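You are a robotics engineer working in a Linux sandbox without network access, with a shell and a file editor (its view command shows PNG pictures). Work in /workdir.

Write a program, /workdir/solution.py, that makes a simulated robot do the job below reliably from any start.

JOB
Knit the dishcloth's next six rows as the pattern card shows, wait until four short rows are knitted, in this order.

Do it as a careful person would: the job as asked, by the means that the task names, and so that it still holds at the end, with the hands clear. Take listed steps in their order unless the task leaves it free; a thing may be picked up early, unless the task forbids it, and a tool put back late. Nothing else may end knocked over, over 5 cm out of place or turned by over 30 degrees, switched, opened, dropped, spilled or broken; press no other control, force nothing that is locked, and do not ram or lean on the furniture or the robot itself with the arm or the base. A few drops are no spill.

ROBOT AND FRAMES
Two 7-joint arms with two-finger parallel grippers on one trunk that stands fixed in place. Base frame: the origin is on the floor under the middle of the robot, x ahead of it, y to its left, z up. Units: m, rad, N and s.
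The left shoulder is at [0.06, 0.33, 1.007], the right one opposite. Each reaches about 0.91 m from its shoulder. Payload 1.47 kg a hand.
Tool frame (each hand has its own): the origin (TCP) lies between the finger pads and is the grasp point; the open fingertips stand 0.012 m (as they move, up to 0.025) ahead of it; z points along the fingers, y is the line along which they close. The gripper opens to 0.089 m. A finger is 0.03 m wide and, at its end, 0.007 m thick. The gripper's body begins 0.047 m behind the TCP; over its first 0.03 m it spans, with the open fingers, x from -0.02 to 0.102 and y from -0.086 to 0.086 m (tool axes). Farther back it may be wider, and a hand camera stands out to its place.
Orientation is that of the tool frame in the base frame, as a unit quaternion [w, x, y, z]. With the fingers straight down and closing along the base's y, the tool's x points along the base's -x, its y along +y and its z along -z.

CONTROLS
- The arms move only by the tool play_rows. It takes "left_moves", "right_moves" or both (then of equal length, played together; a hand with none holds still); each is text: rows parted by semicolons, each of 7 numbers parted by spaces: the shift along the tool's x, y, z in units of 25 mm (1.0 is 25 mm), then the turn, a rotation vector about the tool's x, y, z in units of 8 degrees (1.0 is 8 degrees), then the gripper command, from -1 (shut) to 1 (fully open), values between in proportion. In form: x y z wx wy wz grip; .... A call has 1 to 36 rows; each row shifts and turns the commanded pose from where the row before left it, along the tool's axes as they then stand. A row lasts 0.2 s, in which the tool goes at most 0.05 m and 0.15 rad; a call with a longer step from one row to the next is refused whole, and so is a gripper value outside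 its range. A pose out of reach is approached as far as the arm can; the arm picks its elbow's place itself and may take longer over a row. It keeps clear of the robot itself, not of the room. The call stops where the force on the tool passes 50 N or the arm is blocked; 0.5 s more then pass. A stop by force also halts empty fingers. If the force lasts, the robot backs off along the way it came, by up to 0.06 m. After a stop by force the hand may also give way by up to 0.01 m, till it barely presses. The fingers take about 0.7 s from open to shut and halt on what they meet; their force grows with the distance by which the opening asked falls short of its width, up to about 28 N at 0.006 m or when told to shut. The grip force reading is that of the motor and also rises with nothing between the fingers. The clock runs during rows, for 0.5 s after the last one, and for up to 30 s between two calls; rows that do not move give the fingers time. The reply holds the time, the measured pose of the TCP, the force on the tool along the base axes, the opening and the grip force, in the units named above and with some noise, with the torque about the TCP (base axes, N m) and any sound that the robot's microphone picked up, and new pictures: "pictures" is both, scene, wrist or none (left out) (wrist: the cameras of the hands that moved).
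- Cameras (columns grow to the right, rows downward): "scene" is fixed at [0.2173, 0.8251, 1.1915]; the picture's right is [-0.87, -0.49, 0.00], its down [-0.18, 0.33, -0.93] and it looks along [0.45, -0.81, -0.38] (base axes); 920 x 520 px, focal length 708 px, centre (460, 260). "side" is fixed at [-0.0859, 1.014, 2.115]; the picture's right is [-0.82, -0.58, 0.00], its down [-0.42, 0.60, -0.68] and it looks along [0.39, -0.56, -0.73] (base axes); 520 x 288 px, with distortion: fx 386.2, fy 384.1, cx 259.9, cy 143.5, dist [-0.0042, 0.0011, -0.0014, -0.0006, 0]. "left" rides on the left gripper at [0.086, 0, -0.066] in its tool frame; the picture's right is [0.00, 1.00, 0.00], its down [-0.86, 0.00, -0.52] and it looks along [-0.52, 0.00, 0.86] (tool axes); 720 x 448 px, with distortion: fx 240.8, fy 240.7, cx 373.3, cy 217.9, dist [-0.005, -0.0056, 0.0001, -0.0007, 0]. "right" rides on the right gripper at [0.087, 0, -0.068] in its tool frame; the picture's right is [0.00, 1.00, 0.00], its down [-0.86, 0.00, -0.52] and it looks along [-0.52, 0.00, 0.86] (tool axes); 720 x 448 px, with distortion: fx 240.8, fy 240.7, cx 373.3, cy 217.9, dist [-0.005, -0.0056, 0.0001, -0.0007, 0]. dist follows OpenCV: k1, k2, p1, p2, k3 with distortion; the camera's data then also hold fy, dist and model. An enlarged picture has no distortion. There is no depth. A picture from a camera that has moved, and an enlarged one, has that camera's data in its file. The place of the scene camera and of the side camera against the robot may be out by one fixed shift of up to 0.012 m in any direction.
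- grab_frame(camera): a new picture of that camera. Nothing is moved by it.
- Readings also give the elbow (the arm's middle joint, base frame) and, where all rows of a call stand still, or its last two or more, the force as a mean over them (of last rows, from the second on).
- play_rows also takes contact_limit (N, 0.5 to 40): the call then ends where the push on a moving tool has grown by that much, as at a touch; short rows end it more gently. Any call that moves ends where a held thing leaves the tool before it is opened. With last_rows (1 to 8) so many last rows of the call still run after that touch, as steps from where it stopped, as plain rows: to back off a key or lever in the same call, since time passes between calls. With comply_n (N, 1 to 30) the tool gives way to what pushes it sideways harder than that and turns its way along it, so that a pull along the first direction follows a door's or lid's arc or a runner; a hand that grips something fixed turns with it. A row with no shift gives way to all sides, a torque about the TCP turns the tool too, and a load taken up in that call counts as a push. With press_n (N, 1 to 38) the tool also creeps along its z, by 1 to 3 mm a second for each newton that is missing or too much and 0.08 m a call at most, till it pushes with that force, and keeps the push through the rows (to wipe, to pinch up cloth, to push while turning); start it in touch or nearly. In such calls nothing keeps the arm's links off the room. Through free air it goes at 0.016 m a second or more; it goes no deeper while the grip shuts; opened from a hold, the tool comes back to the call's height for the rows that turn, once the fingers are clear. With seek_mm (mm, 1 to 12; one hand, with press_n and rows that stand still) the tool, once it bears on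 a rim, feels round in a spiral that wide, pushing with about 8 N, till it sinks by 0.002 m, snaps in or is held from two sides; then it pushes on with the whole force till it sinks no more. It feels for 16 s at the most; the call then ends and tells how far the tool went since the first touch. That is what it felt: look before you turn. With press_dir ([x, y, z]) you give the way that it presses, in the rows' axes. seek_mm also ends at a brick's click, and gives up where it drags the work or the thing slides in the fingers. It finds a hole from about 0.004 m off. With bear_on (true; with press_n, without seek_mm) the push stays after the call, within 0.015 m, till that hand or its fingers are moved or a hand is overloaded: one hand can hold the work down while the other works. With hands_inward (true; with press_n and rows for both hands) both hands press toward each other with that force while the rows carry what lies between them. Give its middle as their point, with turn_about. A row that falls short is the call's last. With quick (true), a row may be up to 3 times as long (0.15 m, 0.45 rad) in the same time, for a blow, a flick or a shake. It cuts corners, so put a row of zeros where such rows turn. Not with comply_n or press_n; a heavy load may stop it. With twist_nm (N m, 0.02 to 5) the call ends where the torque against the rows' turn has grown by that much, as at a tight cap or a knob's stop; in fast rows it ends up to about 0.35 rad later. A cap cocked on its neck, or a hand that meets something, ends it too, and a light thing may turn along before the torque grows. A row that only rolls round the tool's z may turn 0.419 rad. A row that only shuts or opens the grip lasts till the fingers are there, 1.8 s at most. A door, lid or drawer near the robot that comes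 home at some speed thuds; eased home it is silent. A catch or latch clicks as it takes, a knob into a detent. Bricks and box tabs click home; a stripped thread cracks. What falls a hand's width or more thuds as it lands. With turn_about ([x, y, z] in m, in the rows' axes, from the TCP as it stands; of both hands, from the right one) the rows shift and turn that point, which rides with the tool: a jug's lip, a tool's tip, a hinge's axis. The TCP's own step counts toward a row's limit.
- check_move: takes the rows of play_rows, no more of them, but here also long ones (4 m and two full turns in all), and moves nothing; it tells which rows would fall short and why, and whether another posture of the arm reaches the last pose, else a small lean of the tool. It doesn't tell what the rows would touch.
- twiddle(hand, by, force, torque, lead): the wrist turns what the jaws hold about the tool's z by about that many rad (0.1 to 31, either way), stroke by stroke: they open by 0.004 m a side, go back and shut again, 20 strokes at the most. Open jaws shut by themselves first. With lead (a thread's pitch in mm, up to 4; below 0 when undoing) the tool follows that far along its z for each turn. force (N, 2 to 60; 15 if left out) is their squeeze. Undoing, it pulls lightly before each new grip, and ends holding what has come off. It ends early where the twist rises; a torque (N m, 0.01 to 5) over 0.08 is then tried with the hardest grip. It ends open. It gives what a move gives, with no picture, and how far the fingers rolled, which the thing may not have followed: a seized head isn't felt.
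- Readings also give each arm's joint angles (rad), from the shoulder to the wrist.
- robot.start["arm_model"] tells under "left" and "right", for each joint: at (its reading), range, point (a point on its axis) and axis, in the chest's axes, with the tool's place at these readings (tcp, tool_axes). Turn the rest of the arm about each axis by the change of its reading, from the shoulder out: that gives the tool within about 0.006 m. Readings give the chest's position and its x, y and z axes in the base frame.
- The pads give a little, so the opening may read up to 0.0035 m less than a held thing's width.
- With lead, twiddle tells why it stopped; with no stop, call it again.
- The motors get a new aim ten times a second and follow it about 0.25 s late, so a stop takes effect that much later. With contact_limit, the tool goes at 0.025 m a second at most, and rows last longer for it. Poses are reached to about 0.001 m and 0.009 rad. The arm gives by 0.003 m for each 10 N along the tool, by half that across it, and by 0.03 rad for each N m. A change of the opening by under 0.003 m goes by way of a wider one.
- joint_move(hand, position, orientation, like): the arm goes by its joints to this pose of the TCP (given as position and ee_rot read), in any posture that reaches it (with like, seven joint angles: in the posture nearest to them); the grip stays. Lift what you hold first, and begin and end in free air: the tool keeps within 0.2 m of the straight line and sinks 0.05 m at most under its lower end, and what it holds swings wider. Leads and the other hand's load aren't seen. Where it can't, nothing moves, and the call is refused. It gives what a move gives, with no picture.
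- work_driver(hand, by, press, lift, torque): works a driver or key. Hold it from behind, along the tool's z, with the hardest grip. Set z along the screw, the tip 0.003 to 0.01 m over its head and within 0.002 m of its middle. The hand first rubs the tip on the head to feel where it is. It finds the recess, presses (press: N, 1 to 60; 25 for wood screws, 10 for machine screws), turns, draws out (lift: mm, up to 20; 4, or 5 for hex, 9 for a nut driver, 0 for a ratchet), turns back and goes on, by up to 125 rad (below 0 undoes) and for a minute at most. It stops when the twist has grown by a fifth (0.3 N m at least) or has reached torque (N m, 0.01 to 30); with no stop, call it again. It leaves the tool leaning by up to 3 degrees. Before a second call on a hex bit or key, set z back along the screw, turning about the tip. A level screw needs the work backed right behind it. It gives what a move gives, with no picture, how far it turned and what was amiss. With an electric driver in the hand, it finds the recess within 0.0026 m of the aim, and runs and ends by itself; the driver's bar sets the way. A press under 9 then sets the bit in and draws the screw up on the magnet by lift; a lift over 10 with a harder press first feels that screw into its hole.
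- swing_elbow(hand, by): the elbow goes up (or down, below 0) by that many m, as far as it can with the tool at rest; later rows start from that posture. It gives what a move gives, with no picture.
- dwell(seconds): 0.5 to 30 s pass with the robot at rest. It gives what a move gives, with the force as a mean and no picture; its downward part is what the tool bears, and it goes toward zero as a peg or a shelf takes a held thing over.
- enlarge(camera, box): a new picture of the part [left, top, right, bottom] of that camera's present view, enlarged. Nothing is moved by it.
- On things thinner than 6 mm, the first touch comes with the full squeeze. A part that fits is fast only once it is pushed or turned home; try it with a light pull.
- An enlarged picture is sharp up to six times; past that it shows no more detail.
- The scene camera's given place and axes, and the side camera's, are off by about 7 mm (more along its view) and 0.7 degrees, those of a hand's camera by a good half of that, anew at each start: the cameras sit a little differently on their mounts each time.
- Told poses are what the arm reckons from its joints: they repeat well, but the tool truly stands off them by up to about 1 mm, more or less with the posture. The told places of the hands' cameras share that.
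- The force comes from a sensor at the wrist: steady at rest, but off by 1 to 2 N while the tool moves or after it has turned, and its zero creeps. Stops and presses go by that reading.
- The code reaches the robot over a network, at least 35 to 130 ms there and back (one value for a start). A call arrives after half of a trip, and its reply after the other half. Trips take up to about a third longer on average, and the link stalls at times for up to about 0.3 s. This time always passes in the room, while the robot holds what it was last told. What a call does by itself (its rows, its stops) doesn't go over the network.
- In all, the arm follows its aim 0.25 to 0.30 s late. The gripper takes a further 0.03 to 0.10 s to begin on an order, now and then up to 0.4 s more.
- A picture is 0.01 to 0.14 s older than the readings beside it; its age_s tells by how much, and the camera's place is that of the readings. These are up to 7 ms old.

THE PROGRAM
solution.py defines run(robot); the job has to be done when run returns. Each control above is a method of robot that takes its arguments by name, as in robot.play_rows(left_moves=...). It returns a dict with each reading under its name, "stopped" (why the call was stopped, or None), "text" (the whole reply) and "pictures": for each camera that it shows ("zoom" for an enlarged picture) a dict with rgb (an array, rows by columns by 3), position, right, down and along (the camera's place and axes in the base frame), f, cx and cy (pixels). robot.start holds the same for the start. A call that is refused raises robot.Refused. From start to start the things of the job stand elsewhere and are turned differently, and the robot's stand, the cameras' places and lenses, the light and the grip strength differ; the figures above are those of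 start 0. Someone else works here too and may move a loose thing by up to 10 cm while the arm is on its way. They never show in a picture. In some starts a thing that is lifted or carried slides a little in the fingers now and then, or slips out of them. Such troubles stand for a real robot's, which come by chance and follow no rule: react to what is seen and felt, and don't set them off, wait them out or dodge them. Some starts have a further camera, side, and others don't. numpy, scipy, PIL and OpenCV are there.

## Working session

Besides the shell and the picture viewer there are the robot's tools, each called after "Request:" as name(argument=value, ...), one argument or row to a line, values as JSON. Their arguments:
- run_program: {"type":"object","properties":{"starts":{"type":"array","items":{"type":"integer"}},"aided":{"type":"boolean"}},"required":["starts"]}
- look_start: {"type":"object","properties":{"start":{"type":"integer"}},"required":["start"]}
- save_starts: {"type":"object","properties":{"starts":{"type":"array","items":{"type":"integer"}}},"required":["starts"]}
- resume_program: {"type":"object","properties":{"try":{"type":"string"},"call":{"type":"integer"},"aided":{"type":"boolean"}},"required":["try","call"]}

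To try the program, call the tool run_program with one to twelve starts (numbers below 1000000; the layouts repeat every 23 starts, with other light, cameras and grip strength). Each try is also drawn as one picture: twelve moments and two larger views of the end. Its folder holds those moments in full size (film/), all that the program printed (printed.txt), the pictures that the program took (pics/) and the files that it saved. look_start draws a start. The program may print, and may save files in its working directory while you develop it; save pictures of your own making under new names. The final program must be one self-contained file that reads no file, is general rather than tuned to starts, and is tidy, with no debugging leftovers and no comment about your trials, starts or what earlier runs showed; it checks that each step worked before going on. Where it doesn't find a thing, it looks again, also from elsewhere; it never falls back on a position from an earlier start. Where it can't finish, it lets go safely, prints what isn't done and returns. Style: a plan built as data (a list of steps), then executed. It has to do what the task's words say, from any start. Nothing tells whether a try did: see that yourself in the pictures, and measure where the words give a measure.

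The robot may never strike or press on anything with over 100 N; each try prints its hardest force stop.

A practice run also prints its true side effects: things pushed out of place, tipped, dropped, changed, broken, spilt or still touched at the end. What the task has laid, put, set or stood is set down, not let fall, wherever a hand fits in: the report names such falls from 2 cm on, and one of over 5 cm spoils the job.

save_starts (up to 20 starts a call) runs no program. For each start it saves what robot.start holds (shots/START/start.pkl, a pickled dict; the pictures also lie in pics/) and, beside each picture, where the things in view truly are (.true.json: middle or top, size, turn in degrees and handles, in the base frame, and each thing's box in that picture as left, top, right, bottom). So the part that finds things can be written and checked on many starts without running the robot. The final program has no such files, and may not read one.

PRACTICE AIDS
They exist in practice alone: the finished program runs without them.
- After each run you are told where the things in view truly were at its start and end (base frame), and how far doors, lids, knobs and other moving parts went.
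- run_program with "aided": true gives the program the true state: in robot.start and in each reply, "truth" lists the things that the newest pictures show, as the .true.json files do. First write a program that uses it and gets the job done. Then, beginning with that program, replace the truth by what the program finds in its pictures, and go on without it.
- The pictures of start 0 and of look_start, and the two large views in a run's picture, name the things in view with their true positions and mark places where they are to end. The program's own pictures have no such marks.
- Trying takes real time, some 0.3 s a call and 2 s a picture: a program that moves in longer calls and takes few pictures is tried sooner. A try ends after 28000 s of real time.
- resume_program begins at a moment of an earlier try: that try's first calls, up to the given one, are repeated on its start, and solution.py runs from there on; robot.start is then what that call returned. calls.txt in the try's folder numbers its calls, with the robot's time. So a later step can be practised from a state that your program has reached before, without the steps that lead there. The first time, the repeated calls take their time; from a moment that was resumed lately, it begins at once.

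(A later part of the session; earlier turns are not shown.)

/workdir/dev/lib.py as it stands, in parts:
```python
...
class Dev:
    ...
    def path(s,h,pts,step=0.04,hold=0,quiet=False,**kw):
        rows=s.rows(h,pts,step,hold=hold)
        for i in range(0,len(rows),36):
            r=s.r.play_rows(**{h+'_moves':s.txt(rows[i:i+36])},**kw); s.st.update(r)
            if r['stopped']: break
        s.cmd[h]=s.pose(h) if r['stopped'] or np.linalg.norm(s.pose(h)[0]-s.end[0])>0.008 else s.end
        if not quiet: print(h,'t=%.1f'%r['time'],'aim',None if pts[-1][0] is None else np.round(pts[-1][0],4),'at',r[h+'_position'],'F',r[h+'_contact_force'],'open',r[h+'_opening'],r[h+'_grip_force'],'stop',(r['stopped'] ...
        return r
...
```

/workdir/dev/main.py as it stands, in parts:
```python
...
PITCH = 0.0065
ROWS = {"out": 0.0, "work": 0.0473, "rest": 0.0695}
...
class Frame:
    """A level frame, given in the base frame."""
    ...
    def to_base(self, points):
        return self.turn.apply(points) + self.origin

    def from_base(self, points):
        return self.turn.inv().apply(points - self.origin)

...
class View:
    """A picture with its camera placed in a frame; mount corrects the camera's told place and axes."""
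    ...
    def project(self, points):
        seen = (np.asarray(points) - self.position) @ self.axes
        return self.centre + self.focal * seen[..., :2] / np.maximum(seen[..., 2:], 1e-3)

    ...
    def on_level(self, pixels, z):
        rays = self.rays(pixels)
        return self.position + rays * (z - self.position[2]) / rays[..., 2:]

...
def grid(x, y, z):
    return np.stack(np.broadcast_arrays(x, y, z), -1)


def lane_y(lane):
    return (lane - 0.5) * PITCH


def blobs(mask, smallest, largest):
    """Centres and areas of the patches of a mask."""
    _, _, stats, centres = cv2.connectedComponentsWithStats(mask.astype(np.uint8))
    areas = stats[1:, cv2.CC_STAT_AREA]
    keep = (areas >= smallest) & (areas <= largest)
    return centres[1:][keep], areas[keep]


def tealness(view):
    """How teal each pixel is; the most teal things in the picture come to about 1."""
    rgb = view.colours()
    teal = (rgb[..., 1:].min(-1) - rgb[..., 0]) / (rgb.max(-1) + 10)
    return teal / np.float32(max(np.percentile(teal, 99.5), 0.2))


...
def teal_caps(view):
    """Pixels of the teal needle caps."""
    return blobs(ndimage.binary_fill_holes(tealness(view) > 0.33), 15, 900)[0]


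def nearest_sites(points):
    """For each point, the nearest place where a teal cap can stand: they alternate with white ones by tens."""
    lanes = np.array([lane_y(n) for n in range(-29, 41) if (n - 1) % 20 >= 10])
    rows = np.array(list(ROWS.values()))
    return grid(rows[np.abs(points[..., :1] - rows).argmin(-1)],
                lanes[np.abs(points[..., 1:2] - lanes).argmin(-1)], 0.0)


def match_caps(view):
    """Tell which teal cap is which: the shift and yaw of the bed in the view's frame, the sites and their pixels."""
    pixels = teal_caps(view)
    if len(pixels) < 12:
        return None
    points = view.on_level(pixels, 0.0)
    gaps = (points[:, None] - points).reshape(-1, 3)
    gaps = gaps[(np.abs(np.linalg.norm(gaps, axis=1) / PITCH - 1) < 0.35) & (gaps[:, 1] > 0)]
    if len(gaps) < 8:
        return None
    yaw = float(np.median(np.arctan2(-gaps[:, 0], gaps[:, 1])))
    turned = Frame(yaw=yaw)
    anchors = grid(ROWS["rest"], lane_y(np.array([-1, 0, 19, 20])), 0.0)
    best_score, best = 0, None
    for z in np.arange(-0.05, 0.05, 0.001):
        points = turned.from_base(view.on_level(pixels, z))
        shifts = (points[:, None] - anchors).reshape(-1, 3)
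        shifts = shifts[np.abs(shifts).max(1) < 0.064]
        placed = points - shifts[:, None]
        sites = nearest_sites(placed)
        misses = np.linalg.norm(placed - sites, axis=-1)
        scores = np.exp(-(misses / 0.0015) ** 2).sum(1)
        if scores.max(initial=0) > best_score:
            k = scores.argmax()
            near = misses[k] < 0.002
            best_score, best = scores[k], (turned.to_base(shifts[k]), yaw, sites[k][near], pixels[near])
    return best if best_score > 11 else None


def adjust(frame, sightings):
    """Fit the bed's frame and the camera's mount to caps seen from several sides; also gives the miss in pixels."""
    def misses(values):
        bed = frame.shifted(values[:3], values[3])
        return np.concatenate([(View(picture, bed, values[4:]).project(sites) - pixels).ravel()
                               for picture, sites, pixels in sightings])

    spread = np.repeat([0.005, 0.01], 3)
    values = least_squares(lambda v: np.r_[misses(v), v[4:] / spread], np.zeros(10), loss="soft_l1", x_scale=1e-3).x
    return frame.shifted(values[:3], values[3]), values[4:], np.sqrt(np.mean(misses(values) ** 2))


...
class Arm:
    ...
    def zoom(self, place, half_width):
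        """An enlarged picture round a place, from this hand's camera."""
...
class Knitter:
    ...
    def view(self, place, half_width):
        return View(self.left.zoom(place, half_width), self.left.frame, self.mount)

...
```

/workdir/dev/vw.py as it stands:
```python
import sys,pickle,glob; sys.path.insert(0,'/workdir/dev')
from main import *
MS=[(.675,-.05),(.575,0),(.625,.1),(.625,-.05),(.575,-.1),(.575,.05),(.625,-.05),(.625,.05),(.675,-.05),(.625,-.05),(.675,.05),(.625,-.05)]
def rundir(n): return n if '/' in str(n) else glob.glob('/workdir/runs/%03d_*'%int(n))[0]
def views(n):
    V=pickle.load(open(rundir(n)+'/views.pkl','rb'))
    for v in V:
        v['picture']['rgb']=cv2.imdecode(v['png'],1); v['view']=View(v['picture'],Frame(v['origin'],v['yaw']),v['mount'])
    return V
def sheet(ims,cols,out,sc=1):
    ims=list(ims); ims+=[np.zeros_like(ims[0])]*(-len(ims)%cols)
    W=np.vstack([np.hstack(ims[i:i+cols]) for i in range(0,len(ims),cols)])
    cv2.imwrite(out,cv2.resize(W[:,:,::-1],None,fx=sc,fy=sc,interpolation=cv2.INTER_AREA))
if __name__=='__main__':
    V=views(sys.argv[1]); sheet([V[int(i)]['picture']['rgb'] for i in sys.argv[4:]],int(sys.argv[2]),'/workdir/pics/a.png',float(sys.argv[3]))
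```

Request:
run_program(
  starts=[22],
  aided=true,
)

```text
start 22: the program ran to its end; ended at 38 s after 26 calls; force stops 0; side effects: none; picture: runs/032_start22/film.png
truly, at the start (base frame, m): knitting machine middle [0.625, 0.0, 0.736], turned -90.0 degrees; stitch dial middle [0.601, 0.276, 0.834], turned to 120.0 degrees (shut 0.0, open 240.0); carriage handle middle [0.637, 0.276, 0.861], turned to 0.0 degrees (shut 0.0, open 80.0); carriage middle [0.594, 0.276, 0.813], slid to -0.276 (shut -0.44, open 0.44); fourteenth left needle middle [0.586, 0.088, 0.795], slid to 0.0695 (shut 0.0, open 0.07); thirteenth left needle middle [0.586, 0.081, 0.795], slid to 0.0695 (shut 0.0, open 0.07); twelfth left needle middle [0.586, 0.075, 0.795], slid to 0.0695 (shut 0.0, open 0.07); right hold lever middle [0.637, 0.197, 0.805], slid to 0.0 (shut 0.0, open 0.013); eleventh left needle middle [0.586, 0.068, 0.795], slid to 0.0695 (shut 0.0, open 0.07); tenth left needle middle [0.586, 0.062, 0.795], slid to 0.0695 (shut 0.0, open 0.07); ninth left needle middle [0.586, 0.055, 0.795], slid to 0.0695 (shut 0.0, open 0.07); eighth left needle middle [0.586, 0.049, 0.795], slid to 0.0695 (shut 0.0, open 0.07); right slip lever middle [0.663, 0.177, 0.816], slid to 0.0 (shut 0.0, open 0.013); seventh left needle middle [0.586, 0.042, 0.795], slid to 0.0695 (shut 0.0, open 0.07); sixth left needle middle [0.586, 0.036, 0.795], slid to 0.0695 (shut 0.0, open 0.07); fifth left needle middle [0.586, 0.029, 0.795], slid to 0.0695 (shut 0.0, open 0.07)
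truly, at the end (base frame, m): knitting machine middle [0.625, 0.0, 0.736], turned -90.0 degrees; eighth left needle middle [0.586, 0.049, 0.795], slid to 0.0695 (shut 0.0, open 0.07); ninth left needle middle [0.586, 0.055, 0.795], slid to 0.0695 (shut 0.0, open 0.07); seventh left needle middle [0.586, 0.042, 0.795], slid to 0.0695 (shut 0.0, open 0.07); tenth left needle middle [0.586, 0.062, 0.795], slid to 0.0695 (shut 0.0, open 0.07); sixth left needle middle [0.586, 0.036, 0.795], slid to 0.0695 (shut 0.0, open 0.07); eleventh left needle middle [0.586, 0.068, 0.795], slid to 0.0695 (shut 0.0, open 0.07); fifth left needle middle [0.586, 0.029, 0.795], slid to 0.0695 (shut 0.0, open 0.07); twelfth left needle middle [0.586, 0.075, 0.795], slid to 0.0695 (shut 0.0, open 0.07); fourth left needle middle [0.586, 0.023, 0.795], slid to 0.0695 (shut 0.0, open 0.07); thirteenth left needle middle [0.586, 0.081, 0.795], slid to 0.0695 (shut 0.0, open 0.07); third left needle middle [0.586, 0.016, 0.795], slid to 0.0695 (shut 0.0, open 0.07); fourteenth left needle middle [0.586, 0.088, 0.795], slid to 0.0695 (shut 0.0, open 0.07); second left needle middle [0.586, 0.01, 0.795], slid to 0.0695 (shut 0.0, open 0.07); fifteenth left needle middle [0.586, 0.094, 0.795], slid to 0.0695 (shut 0.0, open 0.07); first left needle middle [0.586, 0.003, 0.795], slid to 0.0695 (shut 0.0, open 0.07)
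truly, parts that move: stitch dial turns from 0 (shut) to 240 (open) degrees: 120 at the start, 120 to 120 on the way, 120 at the end; carriage handle turns from 0 (shut) to 80 (open) degrees: 0 at the start, 0 to 0 on the way, 0 at the end; carriage slides from -440 (shut) to 440 (open) mm: -276 at the start, -276 to -276 on the way, -276 at the end; fourteenth left needle slides from 0 (shut) to 70 (open) mm: 69.5 at the start, 69.5 to 69.5 on the way, 69.5 at the end; thirteenth left needle slides from 0 (shut) to 70 (open) mm: 69.5 at the start, 69.5 to 69.5 on the way, 69.5 at the end; twelfth left needle slides from 0 (shut) to 70 (open) mm: 69.5 at the start, 69.5 to 69.5 on the way, 69.5 at the end; right hold lever slides from 0 (shut) to 13 (open) mm: 0 at the start, 0 to 0 on the way, 0 at the end; eleventh left needle slides from 0 (shut) to 70 (open) mm: 69.5 at the start, 69.5 to 69.5 on the way, 69.5 at the end
Rows 30 to 35 are knitted.
```

```bash
cd /workdir && cut -c1-260 runs/032_start22/log.txt; cat runs/032_start22/calls.txt | tail -10; cp dev/main.py solution.py
```

```text
STEP find_machine {}
   l t=1.9 go   [ 380.  180. 1000.] miss [0.3 0.3 0.1] F [-0.1  0.   0.2] q [ 1.1 -0.7 -0.5  2.5 -0.5  1.1 -2.2] ez 1.26  
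   r t=3.9 go   [ 380. -180. 1000.] miss [-0.4 -0.2 -0.2] F [-0.1  0.   0.2] q [ 1.4 -0.8 -0.7  2.5 -0.7  1.2 -2.1] ez 1.23  
knitting_places view -1 [array([573.8,  48.6, 724.6])]
   r t=7.2 go   [-150. -350.  140.] miss [0.4 0.1 0.1] F [-0.3  0.5  0.1] q [ 1.3 -0.6 -1.2  2.3 -0.7  1.1 -1.7] ez 1.25  
   l t=9.5 go   [-150.   80.  140.] miss [-0.1 -0.3 -1.1] F [ 0.  -0.3 -0.4] q [ 1.3  0.  -0.7  2.2 -0.1  0.8 -2.2] ez 1.30  
   l t=13.0 go   [-120.   50.  180.] miss [ 0.4 -0.1  0.2] F [-0.2 -0.1 -0.1] q [ 1.3 -0.  -0.6  2.1 -0.4  0.7 -2.2] ez 1.30  
match_caps view 0 (array([ 2.8,  3.9, -3. ]), np.float64(-0.03), 23)
   l t=15.4 go   [ 0. 50. 70.] miss [-0.2  0.3  0.3] F [-0.3 -0.2 -0.2] q [ 1.1  0.7 -0.6  1.6 -0.3  0.9 -2.2] ez 1.20  
match_caps view 1 (array([ 1.4,  3.8, -1. ]), np.float64(0.48), 20)
   l t=18.5 go   [20. 60. 90.] miss [ 0.4  0.5 -0.4] F [ 0.1 -0.5 -0.2] q [ 1.   0.5 -0.5  1.9  0.2  0.4 -1.9] ez 1.25  
match_caps view 2 (array([1.7, 3.8, 3. ]), np.float64(-0.9), 20)
   l t=21.3 go   [-60.  50. 140.] miss [-0.6 -0.9 -0.2] F [-0.1 -0.1  0.1] q [ 1.   0.2 -0.5  2.  -0.2  0.6 -2.4] ez 1.28  
match_caps view 3 (array([-2.6, -6.5, -2. ]), np.float64(0.08), 20)
adjust view 3 (array([621.8,  -0. , 804. ]), np.float64(-0.29), array([ 4.8, -1.2, -8.1, -2.2,  5.9, -0.3]), np.float64(0.24))
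   l t=22.8 go   [-60.  50. 140.] miss [-0.4  0.3 -0.1] F [ 0.  -0.3  0.4] q [ 1.   0.2 -0.5  2.1 -0.3  0.6 -2.4] ez 1.29  
read_needles view 4 eeeeeeooooooooooooooweeeee
read_carriage view 5 276.5
   real 40 s
STEP needles_out {'count': 1}
   l t=25.2 go   [30.  94.2 30. ] miss [ 0.2  0.3 -0.2] F [-0.3  0.   0. ] q [ 0.8  0.5 -0.4  1.9 -0.1  0.3 -2.6] ez 1.24  
   l t=28.1 feel [55.3 94.2  8. ] miss [-0.8  0.7 -0. ] F [-0.1 -0.1 -0.3] q [ 0.7  0.6 -0.4  1.8 -0.   0.3 -2.7] ez 1.22  
   l t=30.6 feel [55.3 94.2 -5.5] miss [ 0.6 -0.4  0.7] F [0.2 0.1 0.1] q [ 0.7  0.6 -0.4  1.8 -0.   0.3 -2.7] ez 1.22  
   l t=33.9 feel [ 2.5 94.2 -5.5] miss [ 2.2 -0.2  1.1] F [ 3.  -1.   1.2] q [ 0.9  0.5 -0.5  2.1 -0.   0.2 -2.6] ez 1.24  
   l t=35.7 go   [ 0.  94.2 50. ] miss [-1.8 -0.1 -1.5] F [-0.3 -0.4  0. ] q [ 0.9  0.4 -0.5  2.1 -0.1  0.3 -2.6] ez 1.26  
   l t=37.6 go   [-60.  50. 140.] miss [0.  0.5 0.1] F [-0.1 -0.4 -0.1] q [ 1.1  0.2 -0.5  2.1 -0.2  0.6 -2.4] ez 1.29  
read_needles view 6 eeeeeeoooooooooooooooeeeee
   real 37 s
17 22.8 s play_rows
18 22.9 s enlarge
19 23.1 s enlarge
20 25.2 s play_rows
21 28.1 s play_rows
22 30.6 s play_rows
23 33.9 s play_rows
24 35.7 s play_rows
25 37.6 s play_rows
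26 37.7 s enlarge
```

```bash
cd /workdir && ls runs/031_start22/ runs/031_start22/pics; cat runs/031_start22/pics/*zoom*.json | head -40; ls runs/032_start22/pics
```

```text
runs/031_start22/:
calls.txt
film
film.png
pics
printed.txt
solution.py

runs/031_start22/pics:
000_left.json
000_left.png
000_right.json
000_right.png
000_scene.json
000_scene.png
000_side.json
000_side.png
003_left.json
003_left.png
004_right.json
004_right.png
005_scene.json
005_scene.png
011_zoom.json
011_zoom.png
014_zoom.json
014_zoom.png
016_zoom.json
016_zoom.png
019_zoom.json
019_zoom.png
021_zoom.json
021_zoom.png
022_zoom.json
022_zoom.png
030_zoom.json
030_zoom.png
032_zoom.json
032_zoom.png
034_zoom.json
034_zoom.png
042_zoom.json
042_zoom.png
044_zoom.json
044_zoom.png
047_zoom.json
047_zoom.png
055_zoom.json
055_zoom.png
057_zoom.json
057_zoom.png
059_zoom.json
059_zoom.png
{"position": [0.4006, 0.039, 1.0061], "right": [0.0012, 1.0, -0.0006], "down": [0.5591, -0.0001, 0.8291], "along": [0.8291, -0.0013, -0.5591], "f": 745.4, "cx": 394.8, "cy": 280.7, "age_s": 0.051}{"position": [0.5227, 0.0151, 0.8855], "right": [-0.1808, 0.9131, 0.3656], "down": [0.5481, -0.2151, 0.8082], "along": [0.8166, 0.3466, -0.4616], "f": 452.6, "cx": 493.7, "cy": 210.4, "age_s": 0.047}{"position": [0.5683, -0.0126, 0.9292], "right": [-0.6779, 0.6076, -0.414], "down": [0.2397, 0.715, 0.6567], "along": [0.6951, 0.3459, -0.6303], "f": 459.9, "cx": 326.1, "cy": 330.1, "age_s": 0.039}{"position": [0.4646, 0.0505, 0.9683], "right": [0.0067, 1.0, -0.0024], "down": [0.5713, -0.0018, 0.8208], "along": [0.8207, -0.0069, -0.5713], "f": 751.9, "cx": 401.2, "cy": 285.8, "age_s": 0.053}{"position": [0.4643, 0.0508, 0.9577], "right": [0.007, 1.0, 0.0039], "down": [0.5747, -0.0071, 0.8183], "along": [0.8183, -0.0035, -0.5748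], "f": 782.6, "cx": 408.0, "cy": 288.3, "age_s": 0.036}{"position": [0.4643, 0.0508, 0.9577], "right": [0.007, 1.0, 0.0038], "down": [0.5747, -0.0071, 0.8183], "along": [0.8183, -0.0035, -0.5748], "f": 818.5, "cx": -521.5, "cy": 368.1, "age_s": 0.042}{"position": [0.4635, 0.0505, 0.956], "right": [0.001, 1.0, 0.0014], "down": [0.5644, -0.0017, 0.8255], "along": [0.8255, 0.0, -0.5644], "f": 779.2, "cx": 409.3, "cy": 292.8, "age_s": 0.029}{"position": [0.4832, 0.0206, 0.935], "right": [0.0029, 1.0, 0.0004], "down": [0.5578, -0.002, 0.83], "along": [0.83, -0.0021, -0.5578], "f": 695.6, "cx": 316.7, "cy": 281.4, "age_s": 0.032}{"position": [0.4453, 0.0563, 0.9648], "right": [-0.1516, 0.9853, -0.0782], "down": [0.5332, 0.1482, 0.8329], "along": [0.8323, 0.0846, -0.5478], "f": 831.2, "cx": 485.5, "cy": 321.7, "age_s": 0.034}{"position": [0.4642, 0.0513, 0.9577], "right": [0.0044, 1.0, -0.0016], "down": [0.569, -0.0011, 0.8224], "along": [0.8224, -0.0046, -0.569], "f": 782.6, "cx": 408.0, "cy": 296.4, "age_s": 0.049}{"position": [0.4835, 0.0198, 0.9344], "right": [0.0044, 1.0, -0.0023], "down": [0.5602, -0.0005, 0.8283], "along": [0.8283, -0.005, -0.5602], "f": 694.0, "cx": 312.3, "cy": 278.3, "age_s": 0.042}{"position": [0.445, 0.0561, 0.9652], "right": [-0.1539, 0.9854, -0.0737], "down": [0.5346, 0.1457, 0.8324], "along": [0.831, 0.0888, -0.5492], "f": 835.6, "cx": 488.1, "cy": 320.4, "age_s": 0.046}{"position": [0.4644, 0.0518, 0.9573], "right": [0.0099, 1.0, 0.0027], "down": [0.5723, -0.0079, 0.82], "along": [0.82, -0.0067, -0.5723], "f": 782.6, "cx": 408.0, "cy": 291.4, "age_s": 0.028}{"position": [0.4835, 0.0203, 0.9349], "right": [0.0007, 1.0, -0.0001], "down": [0.559, -0.0004, 0.8292], "along": [0.8292, -0.0006, -0.559], "f": 695.6, "cx": 316.7, "cy": 281.4, "age_s": 0.021}{"position":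 [0.4444, 0.0558, 0.9637], "right": [-0.1491, 0.9858, -0.0767], "down": [0.5305, 0.1451, 0.8352], "along": [0.8344, 0.0839, -0.5446], "f": 831.8, "cx": 482.1, "cy": 316.5, "age_s": 0.022}000_left.json
000_left.png
000_right.json
000_right.png
000_scene.json
000_scene.png
000_side.json
000_side.png
003_left.json
003_left.png
004_right.json
004_right.png
005_scene.json
005_scene.png
011_zoom.json
011_zoom.png
014_zoom.json
014_zoom.png
016_zoom.json
016_zoom.png
019_zoom.json
019_zoom.png
021_zoom.json
021_zoom.png
022_zoom.json
022_zoom.png
031_zoom.json
031_zoom.png
```

```bash
cd /workdir && cat > dev/refit.py <<'E'
import sys,json,glob; sys.path.insert(0,'/workdir/dev')
from main import *
np.set_printoptions(precision=1,suppress=True,linewidth=200)
MS=[(.675,-.05),(.575,0),(.625,.1),(.625,-.05),(.575,-.1),(.575,.05),(.625,-.05),(.625,.05),(.675,-.05),(.625,-.05),(.675,.05),(.625,-.05),(.625,-.1),(.675,-.05),(.675,.05),(.575,-.05),(.575,.05),(.625,0),(.675,-.05),(.675,0),(.575,-.1),(.675,-.05),(.625,0)]
def load(f):
    p={k:(np.array(v) if isinstance(v,list) else v) for k,v in json.load(open(f[:-4]+'.json')).items()}
    p['rgb']=cv2.imread(f)[:,:,::-1].copy(); return p
def truth(d):
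    n=int(d.rstrip('/').split('start')[-1]); return np.array([MS[n%23][0]-0.0025,MS[n%23][1],0.8035])
def sights(d):
    fs=sorted(glob.glob(d+'/pics/*zoom.png'))
    fr=Frame(truth(d)); S=[]
    for f in fs[:5]:
        p=load(f); m=match_caps(View(p,fr)); S.append(None if m is None else (p,m[2],m[3]))
    return fr,S
if __name__=='__main__':
  for d in sys.argv[1:]:
    fr,S=sights(d)
    try: b,m,miss=adjust(fr,S[1:4])
    except Exception as e: print(d,e); continue
    spot=np.array([0.055,0.094,0])
    print(d,'err at L15',(b.to_base(spot)-fr.to_base(spot))*1000,'yaw %.2f'%np.degrees(b.yaw),m*1000,'%.2f'%miss,[len(s[1]) for s in S if s])
E
python dev/refit.py runs/031_* runs/032_* runs/030_* runs/028_*
```

```text
runs/031_start12 err at L15 [-0.1  0.8  0.1] yaw 0.19 [ 0.5 -1.3  6.8 -3.6  1.3 -5.4] 0.33 [22, 20, 20, 20, 20]
runs/031_start13 err at L15 [ 0.6 -0.   0.7] yaw 0.09 [  0.2   1.3 -10.1   1.7   1.5   0.4] 0.27 [25, 20, 20, 20, 20]
runs/031_start14 err at L15 [ 0.2 -0.1 -0.7] yaw 0.04 [-6.2 -5.4  6.6  0.1 -3.   7.4] 0.22 [24, 20, 20, 20, 20]
runs/031_start15 err at L15 [ 0.8  0.9 -0.3] yaw -0.05 [-3.2 -2.5  3.9  1.6  1.6 -1.5] 0.30 [21, 20, 20, 20, 20]
runs/031_start16 err at L15 [ 1.2  1.3 -1.3] yaw 0.53 [ 2.9 -0.8  0.7 13.   4.   3.4] 0.57 [23, 18, 14, 20, 20]
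runs/031_start17 err at L15 [ 0.8 -0.9 -1. ] yaw 0.09 [ 4.5 -3.3 -3.8 -2.8  3.8 -2.8] 0.25 [24, 20, 20, 20, 20]
runs/031_start18 err at L15 [-0.4 -0.9  0. ] yaw -0.10 [-1.6  0.7  3.3 -5.1  6.3  8.6] 0.28 [25, 20, 18, 20, 20]
runs/031_start19 err at L15 [-0.1 -0.3 -0.1] yaw -0.11 [ 0.7  0.5 -0.8 -0.2 10.7 -3.3] 0.26 [25, 20, 20, 20, 20]
runs/031_start20 err at L15 [0.5 0.6 0.4] yaw 0.04 [ 3.2  1.8 -9.1  3.8  4.   0.6] 0.30 [22, 20, 20, 20, 20]
runs/031_start21 err at L15 [ 0.4 -0.2  2.2] yaw -0.28 [ -0.3   2.1   1.1  -0.1 -11.1  -8.9] 0.29 [24, 15, 20, 20, 20]
runs/031_start22 err at L15 [  8.8  -0.2 -13.8] yaw -0.20 [  3.5  -9.9   7.5 -10.3  10.8   0.4] 0.71 [22, 18, 20, 20, 20]
runs/032_start22 err at L15 [-0.2 -0.3  0.5] yaw -0.29 [ 4.8 -1.2 -8.1 -2.2  5.9 -0.3] 0.24 [23, 20, 20, 20, 20]
runs/030_start100 err at L15 [ 0.5  0.7 -0. ] yaw -0.10 [ 0.7  1.   2.  -3.4 -0.9  4.4] 0.28 [24, 20, 20, 20, 20]
runs/030_start138 err at L15 [ 0.3 -0.7 -0.2] yaw -0.36 [ 0.8 -3.6 -1.  -0.6  2.3  0.3] 0.23 [24, 20, 20, 20, 20]
runs/030_start139 err at L15 [ 0.   1.  -1.2] yaw 0.03 [ 4.  -1.1  0.1 -0.4 -5.2 -1.3] 0.23 [20, 20, 20, 20, 20]
runs/030_start140 err at L15 [-0.1  0.5 -0.3] yaw -0.31 [ 0.3  0.3  1.   0.2 -1.  -1.6] 0.31 [23, 20, 20, 20, 20]
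runs/030_start141 err at L15 [0.7 0.3 0.3] yaw 0.06 [-0.   2.3 -3.6  0.3  6.6 -4.4] 0.26 [22, 20, 20, 20, 20]
runs/030_start142 err at L15 [ 0.9 -0.1  0.3] yaw -0.11 [-2.8  0.8 -5.4 -4.   6.3  7.7] 0.20 [22, 17, 20, 20, 20]
runs/030_start143 err at L15 [ 1.4 -0.1 -0.5] yaw 0.08 [ 1.6  0.9 11.7  1.  -1.7 -1.7] 0.27 [23, 20, 18, 20, 20]
runs/030_start144 err at L15 [-0.5 -0.7 -0.9] yaw -0.18 [ 3.4 -2.  -8.4  4.2  5.7 -7.4] 0.24 [24, 20, 20, 20, 20]
runs/030_start145 err at L15 [ 0.3 -0.1  0.6] yaw -0.10 [ 0.1  1.8 -0.5 12.7  0.7 -2.8] 0.24 [24, 20, 18, 20, 20]
runs/030_start147 err at L15 [ 0.2 -0.3 -0. ] yaw -0.09 [ 0.4  5.  -4.  -0.6 -0.7 -0.3] 0.31 [22, 20, 20, 20, 20]
runs/030_start148 err at L15 [ 0.6  0.4 -0.8] yaw 0.27 [ 0.1  2.7 -8.4 -1.9 15.  -0.4] 0.28 [26, 16, 20, 20, 20]
runs/030_start93 err at L15 [-0.1 -0.4 -0. ] yaw -0.08 [ 0.2  1.4 -4.4  2.8  2.4 -8.6] 0.27 [25, 20, 20, 20, 20]
runs/028_start100 err at L15 [ 0.7  0.4 -0.1] yaw 0.01 [ 0.   1.1  2.1 -3.1  1.4  3.6] 0.25 [24, 20, 20, 20, 20]
runs/028_start102 err at L15 [0.2 0.4 0.4] yaw -0.17 [ 1.7  0.7  1.1  0.5 -3.3  0.2] 0.24 [25, 20, 18, 20, 20]
runs/028_start92 err at L15 [ 0.8  0.  -1. ] yaw 0.10 [ 1.6  1.3  0.6  2.8  1.2 -4.2] 0.23 [24, 20, 20, 20, 20]
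runs/028_start93 err at L15 [-0.3 -0.5  0.1] yaw -0.14 [ 0.6  1.2 -4.7  1.9  0.8 -8. ] 0.27 [23, 20, 18, 20, 20]
runs/028_start94 err at L15 [-0.1  0.5 -2.7] yaw 0.26 [-1.2  2.5  9.1  2.5  5.5 -2.6] 0.32 [23, 20, 20, 20, 20]
runs/028_start96 err at L15 [ 0.3 -0.1 -0.5] yaw 0.01 [-2.8 -1.4  2.1  0.3  0.6  7.2] 0.22 [22, 20, 18, 20, 20]
runs/028_start97 err at L15 [0.8 0.2 0.3] yaw 0.11 [-0.4  5.3  9.4  7.8  5.1  6.6] 0.26 [23, 20, 20, 20, 20]
runs/028_start99 err at L15 [ 2.6  0.1 -0.2] yaw 0.16 [-1.5  1.   0.4  0.4 -1.8  6.6] 0.28 [23, 20, 20, 20, 20]
```

```bash
cd /workdir && cat runs/032_start22/pics/021_zoom.json; echo; cat > dev/refit2.py <<'E'
from refit import *
from vw import sheet
ims=[]
for d in sys.argv[1:]:
    fr,S=sights(d)
    b,m,miss=adjust(fr,S[1:4])
    for p,sites,px in S[1:4]:
        im=p['rgb'].copy(); pr=View(p,b,m).project(sites)
        print(d,'lanes',np.round(sites[:,1]/PITCH+0.5).astype(int),'rows',(sites[:,0]*1000).round().astype(int),'res',np.linalg.norm(pr-px,axis=1))
        for q in teal_caps(View(p,fr)): cv2.circle(im,tuple(int(round(v)) for v in q),2,(255,255,0),-1)
        for q,s in zip(px,sites):
            cv2.circle(im,tuple(int(round(v)) for v in q),2,(255,0,0),-1); cv2.putText(im,str(int(round(s[1]/PITCH+0.5))),(int(q[0])-6,int(q[1])-8),0,0.33,(0,0,0),1)
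        ims.append(im)
ims=[ims[i*3+j] for j in range(3) for i in range(len(sys.argv)-1)]
sheet(ims,len(sys.argv)-1,'/workdir/pics/a.png',1)
E
cd dev && python refit2.py ../runs/031_start22 ../runs/031_start16
```

```text
{"position": [0.4547, 0.0505, 0.971], "right": [0.0002, 1.0, -0.0016], "down": [0.5688, 0.0012, 0.8225], "along": [0.8225, -0.0011, -0.5688], "f": 782.6, "cx": 408.0, "cy": 293.1, "age_s": 0.022}
../runs/031_start22 lanes [15 14 13 12 16 20 19 18 17  0 -1 -2 -3 -4 -5 -6 -7 -8] rows [ 0  0  0  0 47 70 70 70 70 70 70 70 70 70 70 70 70 70] res [0.7 1.  0.6 1.  1.4 1.9 2.  1.7 1.7 0.8 0.8 1.  0.5 1.1 0.9 1.2 1.1 0.8]
../runs/031_start22 lanes [-9 -8 -7 -6 -5 -4 -3 -2 -1  0 11 12 13 14 15 16 17 18 19 20] rows [70 70 70 70 70 70 70 70 70 70  0  0  0  0 47 70 70 70 70 70] res [1.5 1.2 1.  0.7 0.3 0.7 0.2 0.1 0.5 0.1 1.6 1.8 1.4 1.9 0.3 0.7 0.6 0.7 0.5 0.7]
../runs/031_start22 lanes [11 12 13 14 15 -9 -8 -7 -6 -5 -4 -3 -2 -1  0 16 17 18 19 20] rows [ 0  0  0  0 47 70 70 70 70 70 70 70 70 70 70 70 70 70 70 70] res [1.  1.4 1.3 1.4 0.8 1.  0.6 0.7 0.6 0.4 0.9 0.4 0.5 0.2 0.7 0.2 0.1 0.6 0.2 0.3]
../runs/031_start16 lanes [14 13 12 11 15 20 17 16  0 -1 -2 -3 -4 -5 -6 -7 -8 -9] rows [ 0  0  0  0 47 70 70 70 70 70 70 70 70 70 70 70 70 70] res [0.8 0.5 0.7 0.1 1.2 1.  1.2 1.  0.9 0.8 0.3 0.4 0.8 0.  0.2 0.4 0.4 0.9]
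../runs/031_start16 lanes [-9 -8 -7 -6 -5 -4 -3 -2 -1  0 11 12 15 18] rows [70 70 70 70 70 70 70 70 70 70  0  0 47 70] res [1.  1.  0.9 0.5 0.6 0.4 0.2 0.2 0.2 0.5 2.4 1.6 1.4 1. ]
../runs/031_start16 lanes [11 12 13 14 15 -9 -8 -7 -6 -5 -4 -3 -2 -1  0 16 17 18 19 20] rows [ 0  0  0  0 47 70 70 70 70 70 70 70 70 70 70 70 70 70 70 70] res [1.5 1.4 1.3 1.2 0.2 0.3 0.5 0.4 0.4 0.4 0.2 0.2 0.1 0.2 0.3 0.1 0.1 0.4 0.1 0.1]
```

View /workdir/pics/a.png

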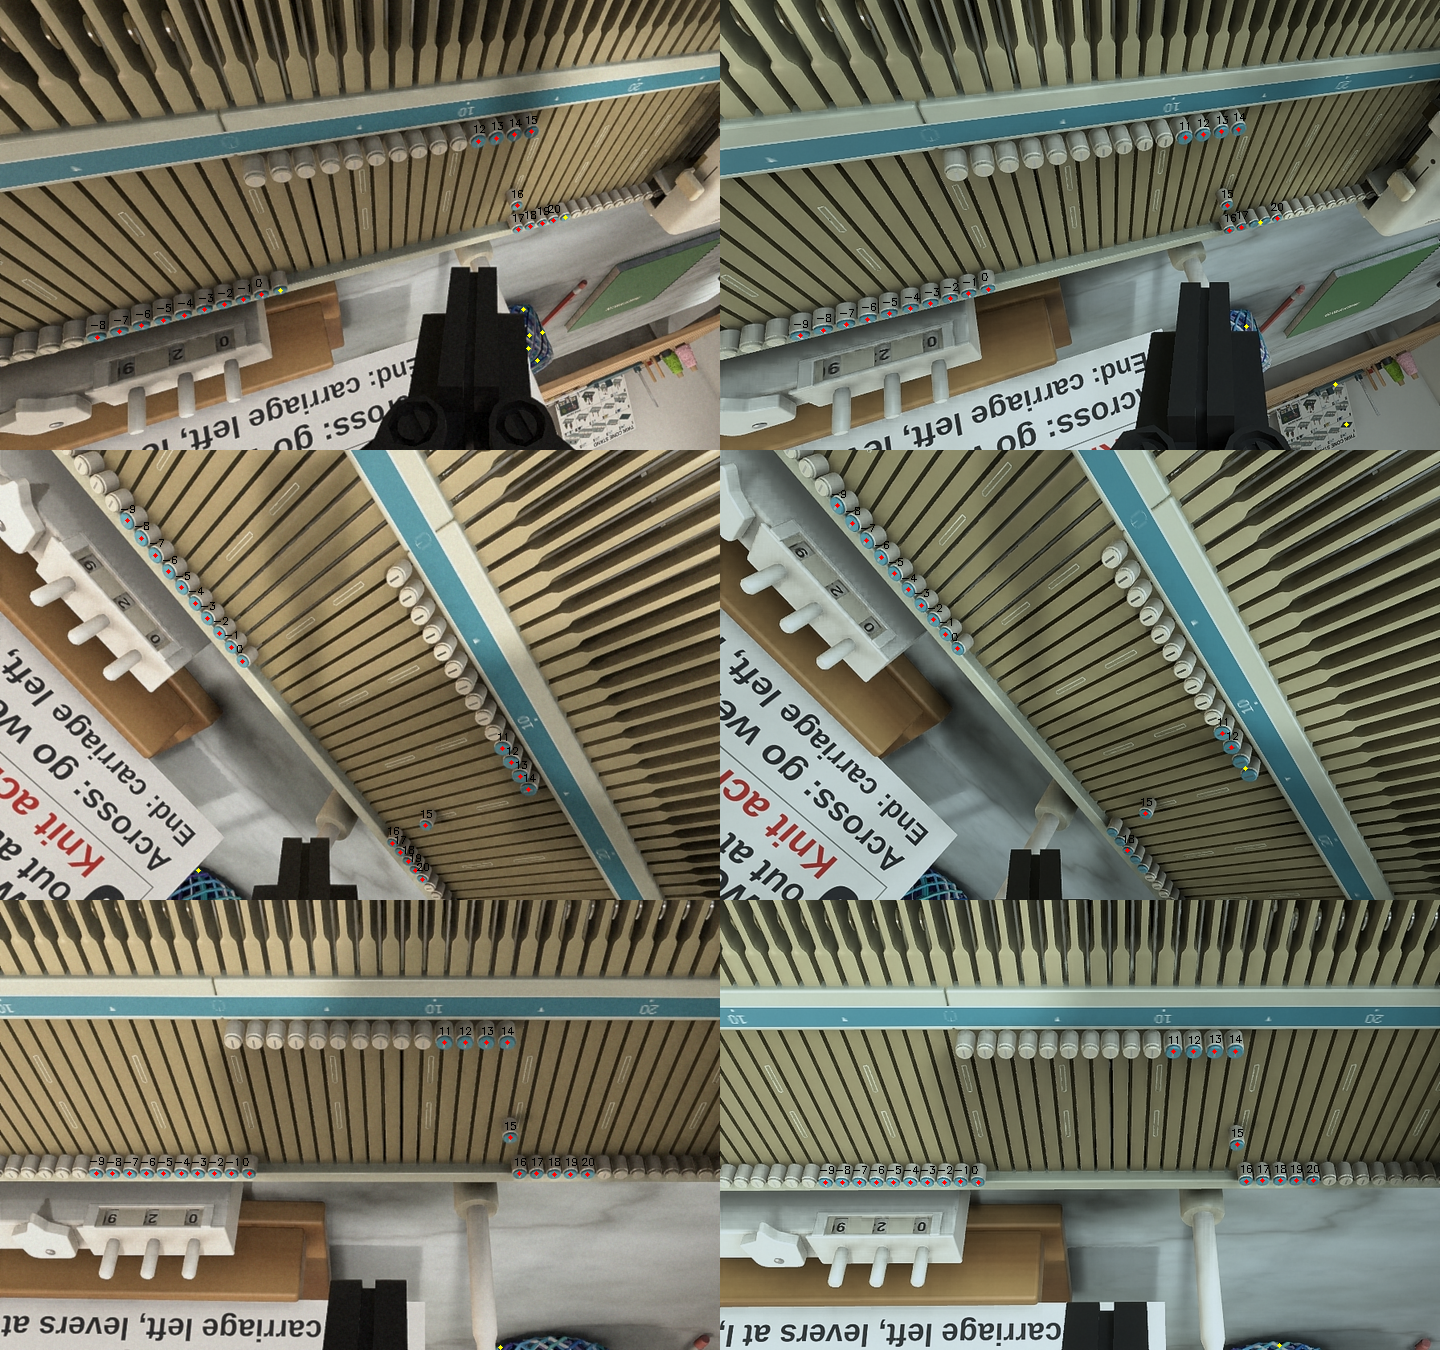

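```bash
cd /workdir && cp dev/main.py dev/main_v2.py && python - <<'E'
s=open('dev/main.py').read()
old=s[s.index('def match_caps(view):'):s.index('def adjust(frame, sightings):')]
new='''def match_caps(view):
    """Lay the bed's pattern on the teal caps: its shift and yaw in the view's frame, the sites and their pixels."""
    pixels = teal_caps(view)
    if len(pixels) < 12:
        return None
    points = view.on_level(pixels, 0.0)
    gaps = (points[:, None] - points).reshape(-1, 3)
    gaps = gaps[(np.abs(np.linalg.norm(gaps, axis=1) / PITCH - 1) < 0.35) & (gaps[:, 1] > 0)]
    if len(gaps) < 8:
        return None
    yaw = float(np.median(np.arctan2(-gaps[:, 0], gaps[:, 1])))
    turned = Frame(yaw=yaw)
    anchors = grid(ROWS["rest"], lane_y(np.array([-1, 0, 19, 20])), 0.0)
    best_score, best = 11, None
    for z in np.arange(-0.05, 0.05, 0.001):
        points = turned.from_base(view.on_level(pixels, z))
        shifts = (points[:, None] - anchors).reshape(-1, 3)
        shifts = shifts[np.abs(shifts).max(1) < 0.064]
        placed = points - shifts[:, None]
        sites = nearest_sites(placed)
        misses = np.linalg.norm(placed - sites, axis=-1)
        scores = np.exp(-(misses / 0.0015) ** 2).sum(1)
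        if scores.max(initial=0) > best_score:
            k = scores.argmax()
            best_score, best = scores[k], (shifts[k], sites[k], misses[k] < 0.002)
    if best is None:
        return None
    shift, sites, near = best
    numbered = number_caps(pixels, sites, near)
    if numbered is None:
        return None
    slide, sites, near = numbered
    return turned.to_base(shift - slide), yaw, sites[near], pixels[near]


def number_caps(pixels, sites, near):
    """Slide a match by whole lanes till the ends of the teal tens fit, if one slide fits best."""
    flatten = cv2.findHomography(pixels[near], sites[near, :2] * 1000)[0]
    if flatten is None:
        return None
    points = grid(*cv2.perspectiveTransform(pixels[None], flatten)[0].T / 1000, 0.0)
    slides = grid(0.0, np.arange(-3, 4) * PITCH, 0.0)
    placed = points + slides[:, None]
    sites = nearest_sites(placed)
    near = np.linalg.norm(placed - sites, axis=-1) < 0.001
    second, best = np.argsort(near.sum(1))[-2:]
    return (slides[best], sites[best], near[best]) if near[best].sum() > max(near[second].sum(), 11) else None


'''
s=s.replace(old,new)
open('dev/main.py','w').write(s)
E
grep -l "attitude(52, 28, -4)" runs/*/solution.py | xargs -n1 dirname > dev/fitruns.txt; wc -l dev/fitruns.txt
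cat > dev/refit3.py <<'E'
from refit import *
import main
from multiprocessing import Pool
cv2.setNumThreads(1)
def variant(th,er,small):
    def f(view):
        m=ndimage.binary_fill_holes(tealness(view)>th)
        if er: m=ndimage.binary_erosion(m,iterations=er)
        return blobs(m,small,900)[0]
    return f
def one(a):
    d,v=a
    if v: main.teal_caps=variant(*v)
    try:
        fr,S=sights(d)
        if len(S)<4: return None
        n=[0 if s is None else len(s[1]) for s in S[:4]]
        if min(n[1:])==0: return d,n,np.full(3,np.nan),np.nan
        b,m,miss=adjust(fr,S[1:4])
    except Exception as e: print(d,repr(e)); return None
    spot=np.array([0.055,0.094,0])
    return d,n,(b.to_base(spot)-fr.to_base(spot))*1000,miss
if __name__=='__main__':
  D=['/workdir/'+l.strip() for l in open('/workdir/dev/fitruns.txt')]
  with Pool(8) as P:
    for v in eval(sys.argv[1]):
        R=[r for r in P.map(one,[(d,v) for d in D]) if r]
        E=np.array([r[2] for r in R]); M=np.array([r[3] for r in R]); N=np.array([r[1] for r in R])
        print(v,len(R),'none',(N==0).sum(0),'<19',(N<19).sum(0),'mean',np.nanmean(E,0),'sd %.2f %.2f %.2f'%tuple(np.nanstd(E,0)),'max',np.nanmax(abs(E),0),'miss med %.2f max %.2f'%(np.nanmedian(M),np.nanmax(M)))
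        if len(sys.argv)>2:
            for r in R:
                if min(r[1])<17 or not r[3]<0.38 or abs(r[2]).max()>1.8: print('   ',r)
E
nproc; cd dev && OMP_NUM_THREADS=1 python refit3.py "[(0.33,0,15),(0.33,1,6),(0.4,0,15),(0.4,1,6),(0.47,0,12),(0.27,1,6),(0.27,2,3),(0.33,2,2)]"
```

```text
77 dev/fitruns.txt
2
(0.33, 0, 15) 40 none [4 4 1 2] <19 [ 4  6 10  3] mean [ 0.4  0.1 -0.2] sd 0.59 0.53 0.77 max [2.6 1.3 2.7] miss med 0.26 max 0.57
(0.33, 1, 6) 40 none [4 3 1 2] <19 [4 4 4 3] mean [ 0.3  0.1 -0.1] sd 0.60 0.55 0.86 max [2.5 1.3 2.6] miss med 0.28 max 0.60
(0.4, 0, 15) 40 none [4 3 1 2] <19 [4 5 4 3] mean [ 0.3  0.1 -0.1] sd 0.58 0.55 0.88 max [2.5 1.4 2.6] miss med 0.26 max 0.62
(0.4, 1, 6) 40 none [4 3 1 2] <19 [4 6 2 3] mean [ 0.2  0.  -0. ] sd 0.65 0.55 0.89 max [2.3 1.4 2.5] miss med 0.28 max 0.63
(0.47, 0, 12) 40 none [4 3 1 2] <19 [4 6 2 3] mean [ 0.3  0.1 -0.1] sd 0.59 0.55 0.87 max [2.6 1.4 2.6] miss med 0.27 max 0.63
(0.27, 1, 6) 40 none [4 3 1 2] <19 [4 3 6 3] mean [ 0.3  0.  -0.1] sd 0.66 0.56 0.93 max [2.5 1.4 2.8] miss med 0.27 max 0.46
(0.27, 2, 3) 40 none [5 4 1 2] <19 [ 6 10  2  3] mean [0.2 0.  0.1] sd 0.58 0.54 0.85 max [2.2 1.3 2.4] miss med 0.32 max 13.68
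(0.33, 2, 2) 40 none [4 5 1 2] <19 [ 6 16  2  3] mean [-0.2 -0.1  0.3] sd 1.10 0.55 1.04 max [4.  1.3 3.2] miss med 0.48 max 3.05
```

```bash
cd /workdir/dev && OMP_NUM_THREADS=1 python refit3.py "[(0.33,0,15),(0.42,0,15)]" v; for d in $(cat fitruns.txt); do echo -n "$d:$(ls ../$d/pics/*zoom.png 2>/dev/null| wc -l):$(ls ../$d/views.pkl 2>/dev/null | wc -l) "; done
```

```text
(0.33, 0, 15) 40 none [4 4 1 2] <19 [ 4  6 10  3] mean [ 0.4  0.1 -0.2] sd 0.59 0.53 0.77 max [2.6 1.3 2.7] miss med 0.26 max 0.57
    ('/workdir/runs/014_start2', [23, 20, 16, 20], array([ 0.3,  0. , -0.3]), np.float64(0.23809323426601608))
    ('/workdir/runs/019_start24', [0, 0, 0, 0], array([nan, nan, nan]), nan)
    ('/workdir/runs/021_start56', [0, 0, 20, 0], array([nan, nan, nan]), nan)
    ('/workdir/runs/022_start48', [0, 0, 24, 20], array([nan, nan, nan]), nan)
    ('/workdir/runs/022_start53', [0, 0, 15, 14], array([nan, nan, nan]), nan)
    ('/workdir/runs/028_start94', [23, 20, 20, 20], array([-0.1,  0.5, -2.7]), np.float64(0.31669584912540283))
    ('/workdir/runs/028_start99', [23, 20, 20, 20], array([ 2.6,  0.1, -0.2]), np.float64(0.28140612565042206))
    ('/workdir/runs/030_start148', [26, 16, 20, 20], array([ 0.6,  0.4, -0.8]), np.float64(0.28045879460906653))
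    ('/workdir/runs/031_start16', [23, 18, 14, 20], array([ 1.2,  1.3, -1.3]), np.float64(0.5687992940185376))
    ('/workdir/runs/031_start21', [24, 20, 20, 20], array([ 0.3, -0.2,  2.3]), np.float64(0.2817140763186521))
(0.42, 0, 15) 40 none [4 3 1 2] <19 [4 6 3 3] mean [ 0.3  0.1 -0.1] sd 0.58 0.55 0.87 max [2.5 1.4 2.6] miss med 0.26 max 0.63
    ('/workdir/runs/014_start33', [22, 15, 20, 20], array([-0.6, -0.1,  0.4]), np.float64(0.256578206337213))
    ('/workdir/runs/019_start24', [0, 0, 0, 0], array([nan, nan, nan]), nan)
    ('/workdir/runs/021_start56', [0, 0, 20, 0], array([nan, nan, nan]), nan)
    ('/workdir/runs/022_start48', [0, 0, 24, 20], array([nan, nan, nan]), nan)
    ('/workdir/runs/022_start53', [0, 23, 20, 16], array([-0.1, -0.9,  2.4]), np.float64(0.2754737941456164))
    ('/workdir/runs/028_start94', [23, 20, 20, 20], array([-0.2,  0.5, -2.6]), np.float64(0.32827678257507475))
    ('/workdir/runs/028_start99', [23, 20, 20, 20], array([ 2.5,  0.1, -0.2]), np.float64(0.2769884731842788))
    ('/workdir/runs/030_start148', [26, 16, 20, 20], array([ 0.7,  0.4, -0.9]), np.float64(0.28016519576730065))
    ('/workdir/runs/031_start16', [25, 20, 18, 20], array([ 1. ,  1.4, -1.3]), np.float64(0.6264719672543151))
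    ('/workdir/runs/031_start21', [24, 20, 20, 20], array([ 0.4, -0.2,  2.3]), np.float64(0.28978059268401624))
runs/014_start2:30:1 runs/014_start24:30:1 runs/014_start33:30:1 runs/014_start4:30:1 runs/016_start24:1:0 runs/017_start24:0:0 runs/018_start24:0:0 runs/019_start24:25:0 runs/020_start24:3:0 runs/021_start46:3:0 runs/021_start47:3:0 runs/021_start48:3:0 runs/021_start49:3:0 runs/021_start50:3:0 runs/021_start51:3:0 runs/021_start53:2:0 runs/021_start56:12:0 runs/022_start48:8:0 runs/022_start53:7:0 runs/023_start24:1:0 runs/024_start24:2:0 runs/024_start3:2:0 runs/024_start46:2:0 runs/024_start49:2:0 runs/025_start24:1:0 runs/025_start3:1:0 runs/025_start47:1:0 runs/025_start49:1:0 runs/026_start24:3:0 runs/027_start69:1:0 runs/027_start70:1:0 runs/027_start71:1:0 runs/027_start72:1:0 runs/027_start73:1:0 runs/027_start74:1:0 runs/027_start76:1:0 runs/027_start79:1:0 runs/028_start100:30:1 runs/028_start102:30:1 runs/028_start92:30:1 runs/028_start93:11:1 runs/028_start94:30:1 runs/028_start96:30:1 runs/028_start97:30:1 runs/028_start99:30:1 runs/029_start115:3:0 runs/029_start116:3:0 runs/029_start117:3:0 runs/029_start118:3:0 runs/029_start119:3:0 runs/029_start120:3:0 runs/029_start122:3:0 runs/029_start123:3:0 runs/030_start100:31:1 runs/030_start138:31:1 runs/030_start139:31:1 runs/030_start140:31:1 runs/030_start141:31:1 runs/030_start142:31:1 runs/030_start143:31:1 runs/030_start144:31:1 runs/030_start145:31:1 runs/030_start147:31:1 runs/030_start148:31:1 runs/030_start93:31:1 runs/031_start12:29:0 runs/031_start13:29:0 runs/031_start14:29:0 runs/031_start15:29:0 runs/031_start16:29:0 runs/031_start17:29:0 runs/031_start18:29:0 runs/031_start19:29:0 runs/031_start20:29:0 runs/031_start21:29:0 runs/031_start22:15:0 runs/032_start22:7:1 
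```

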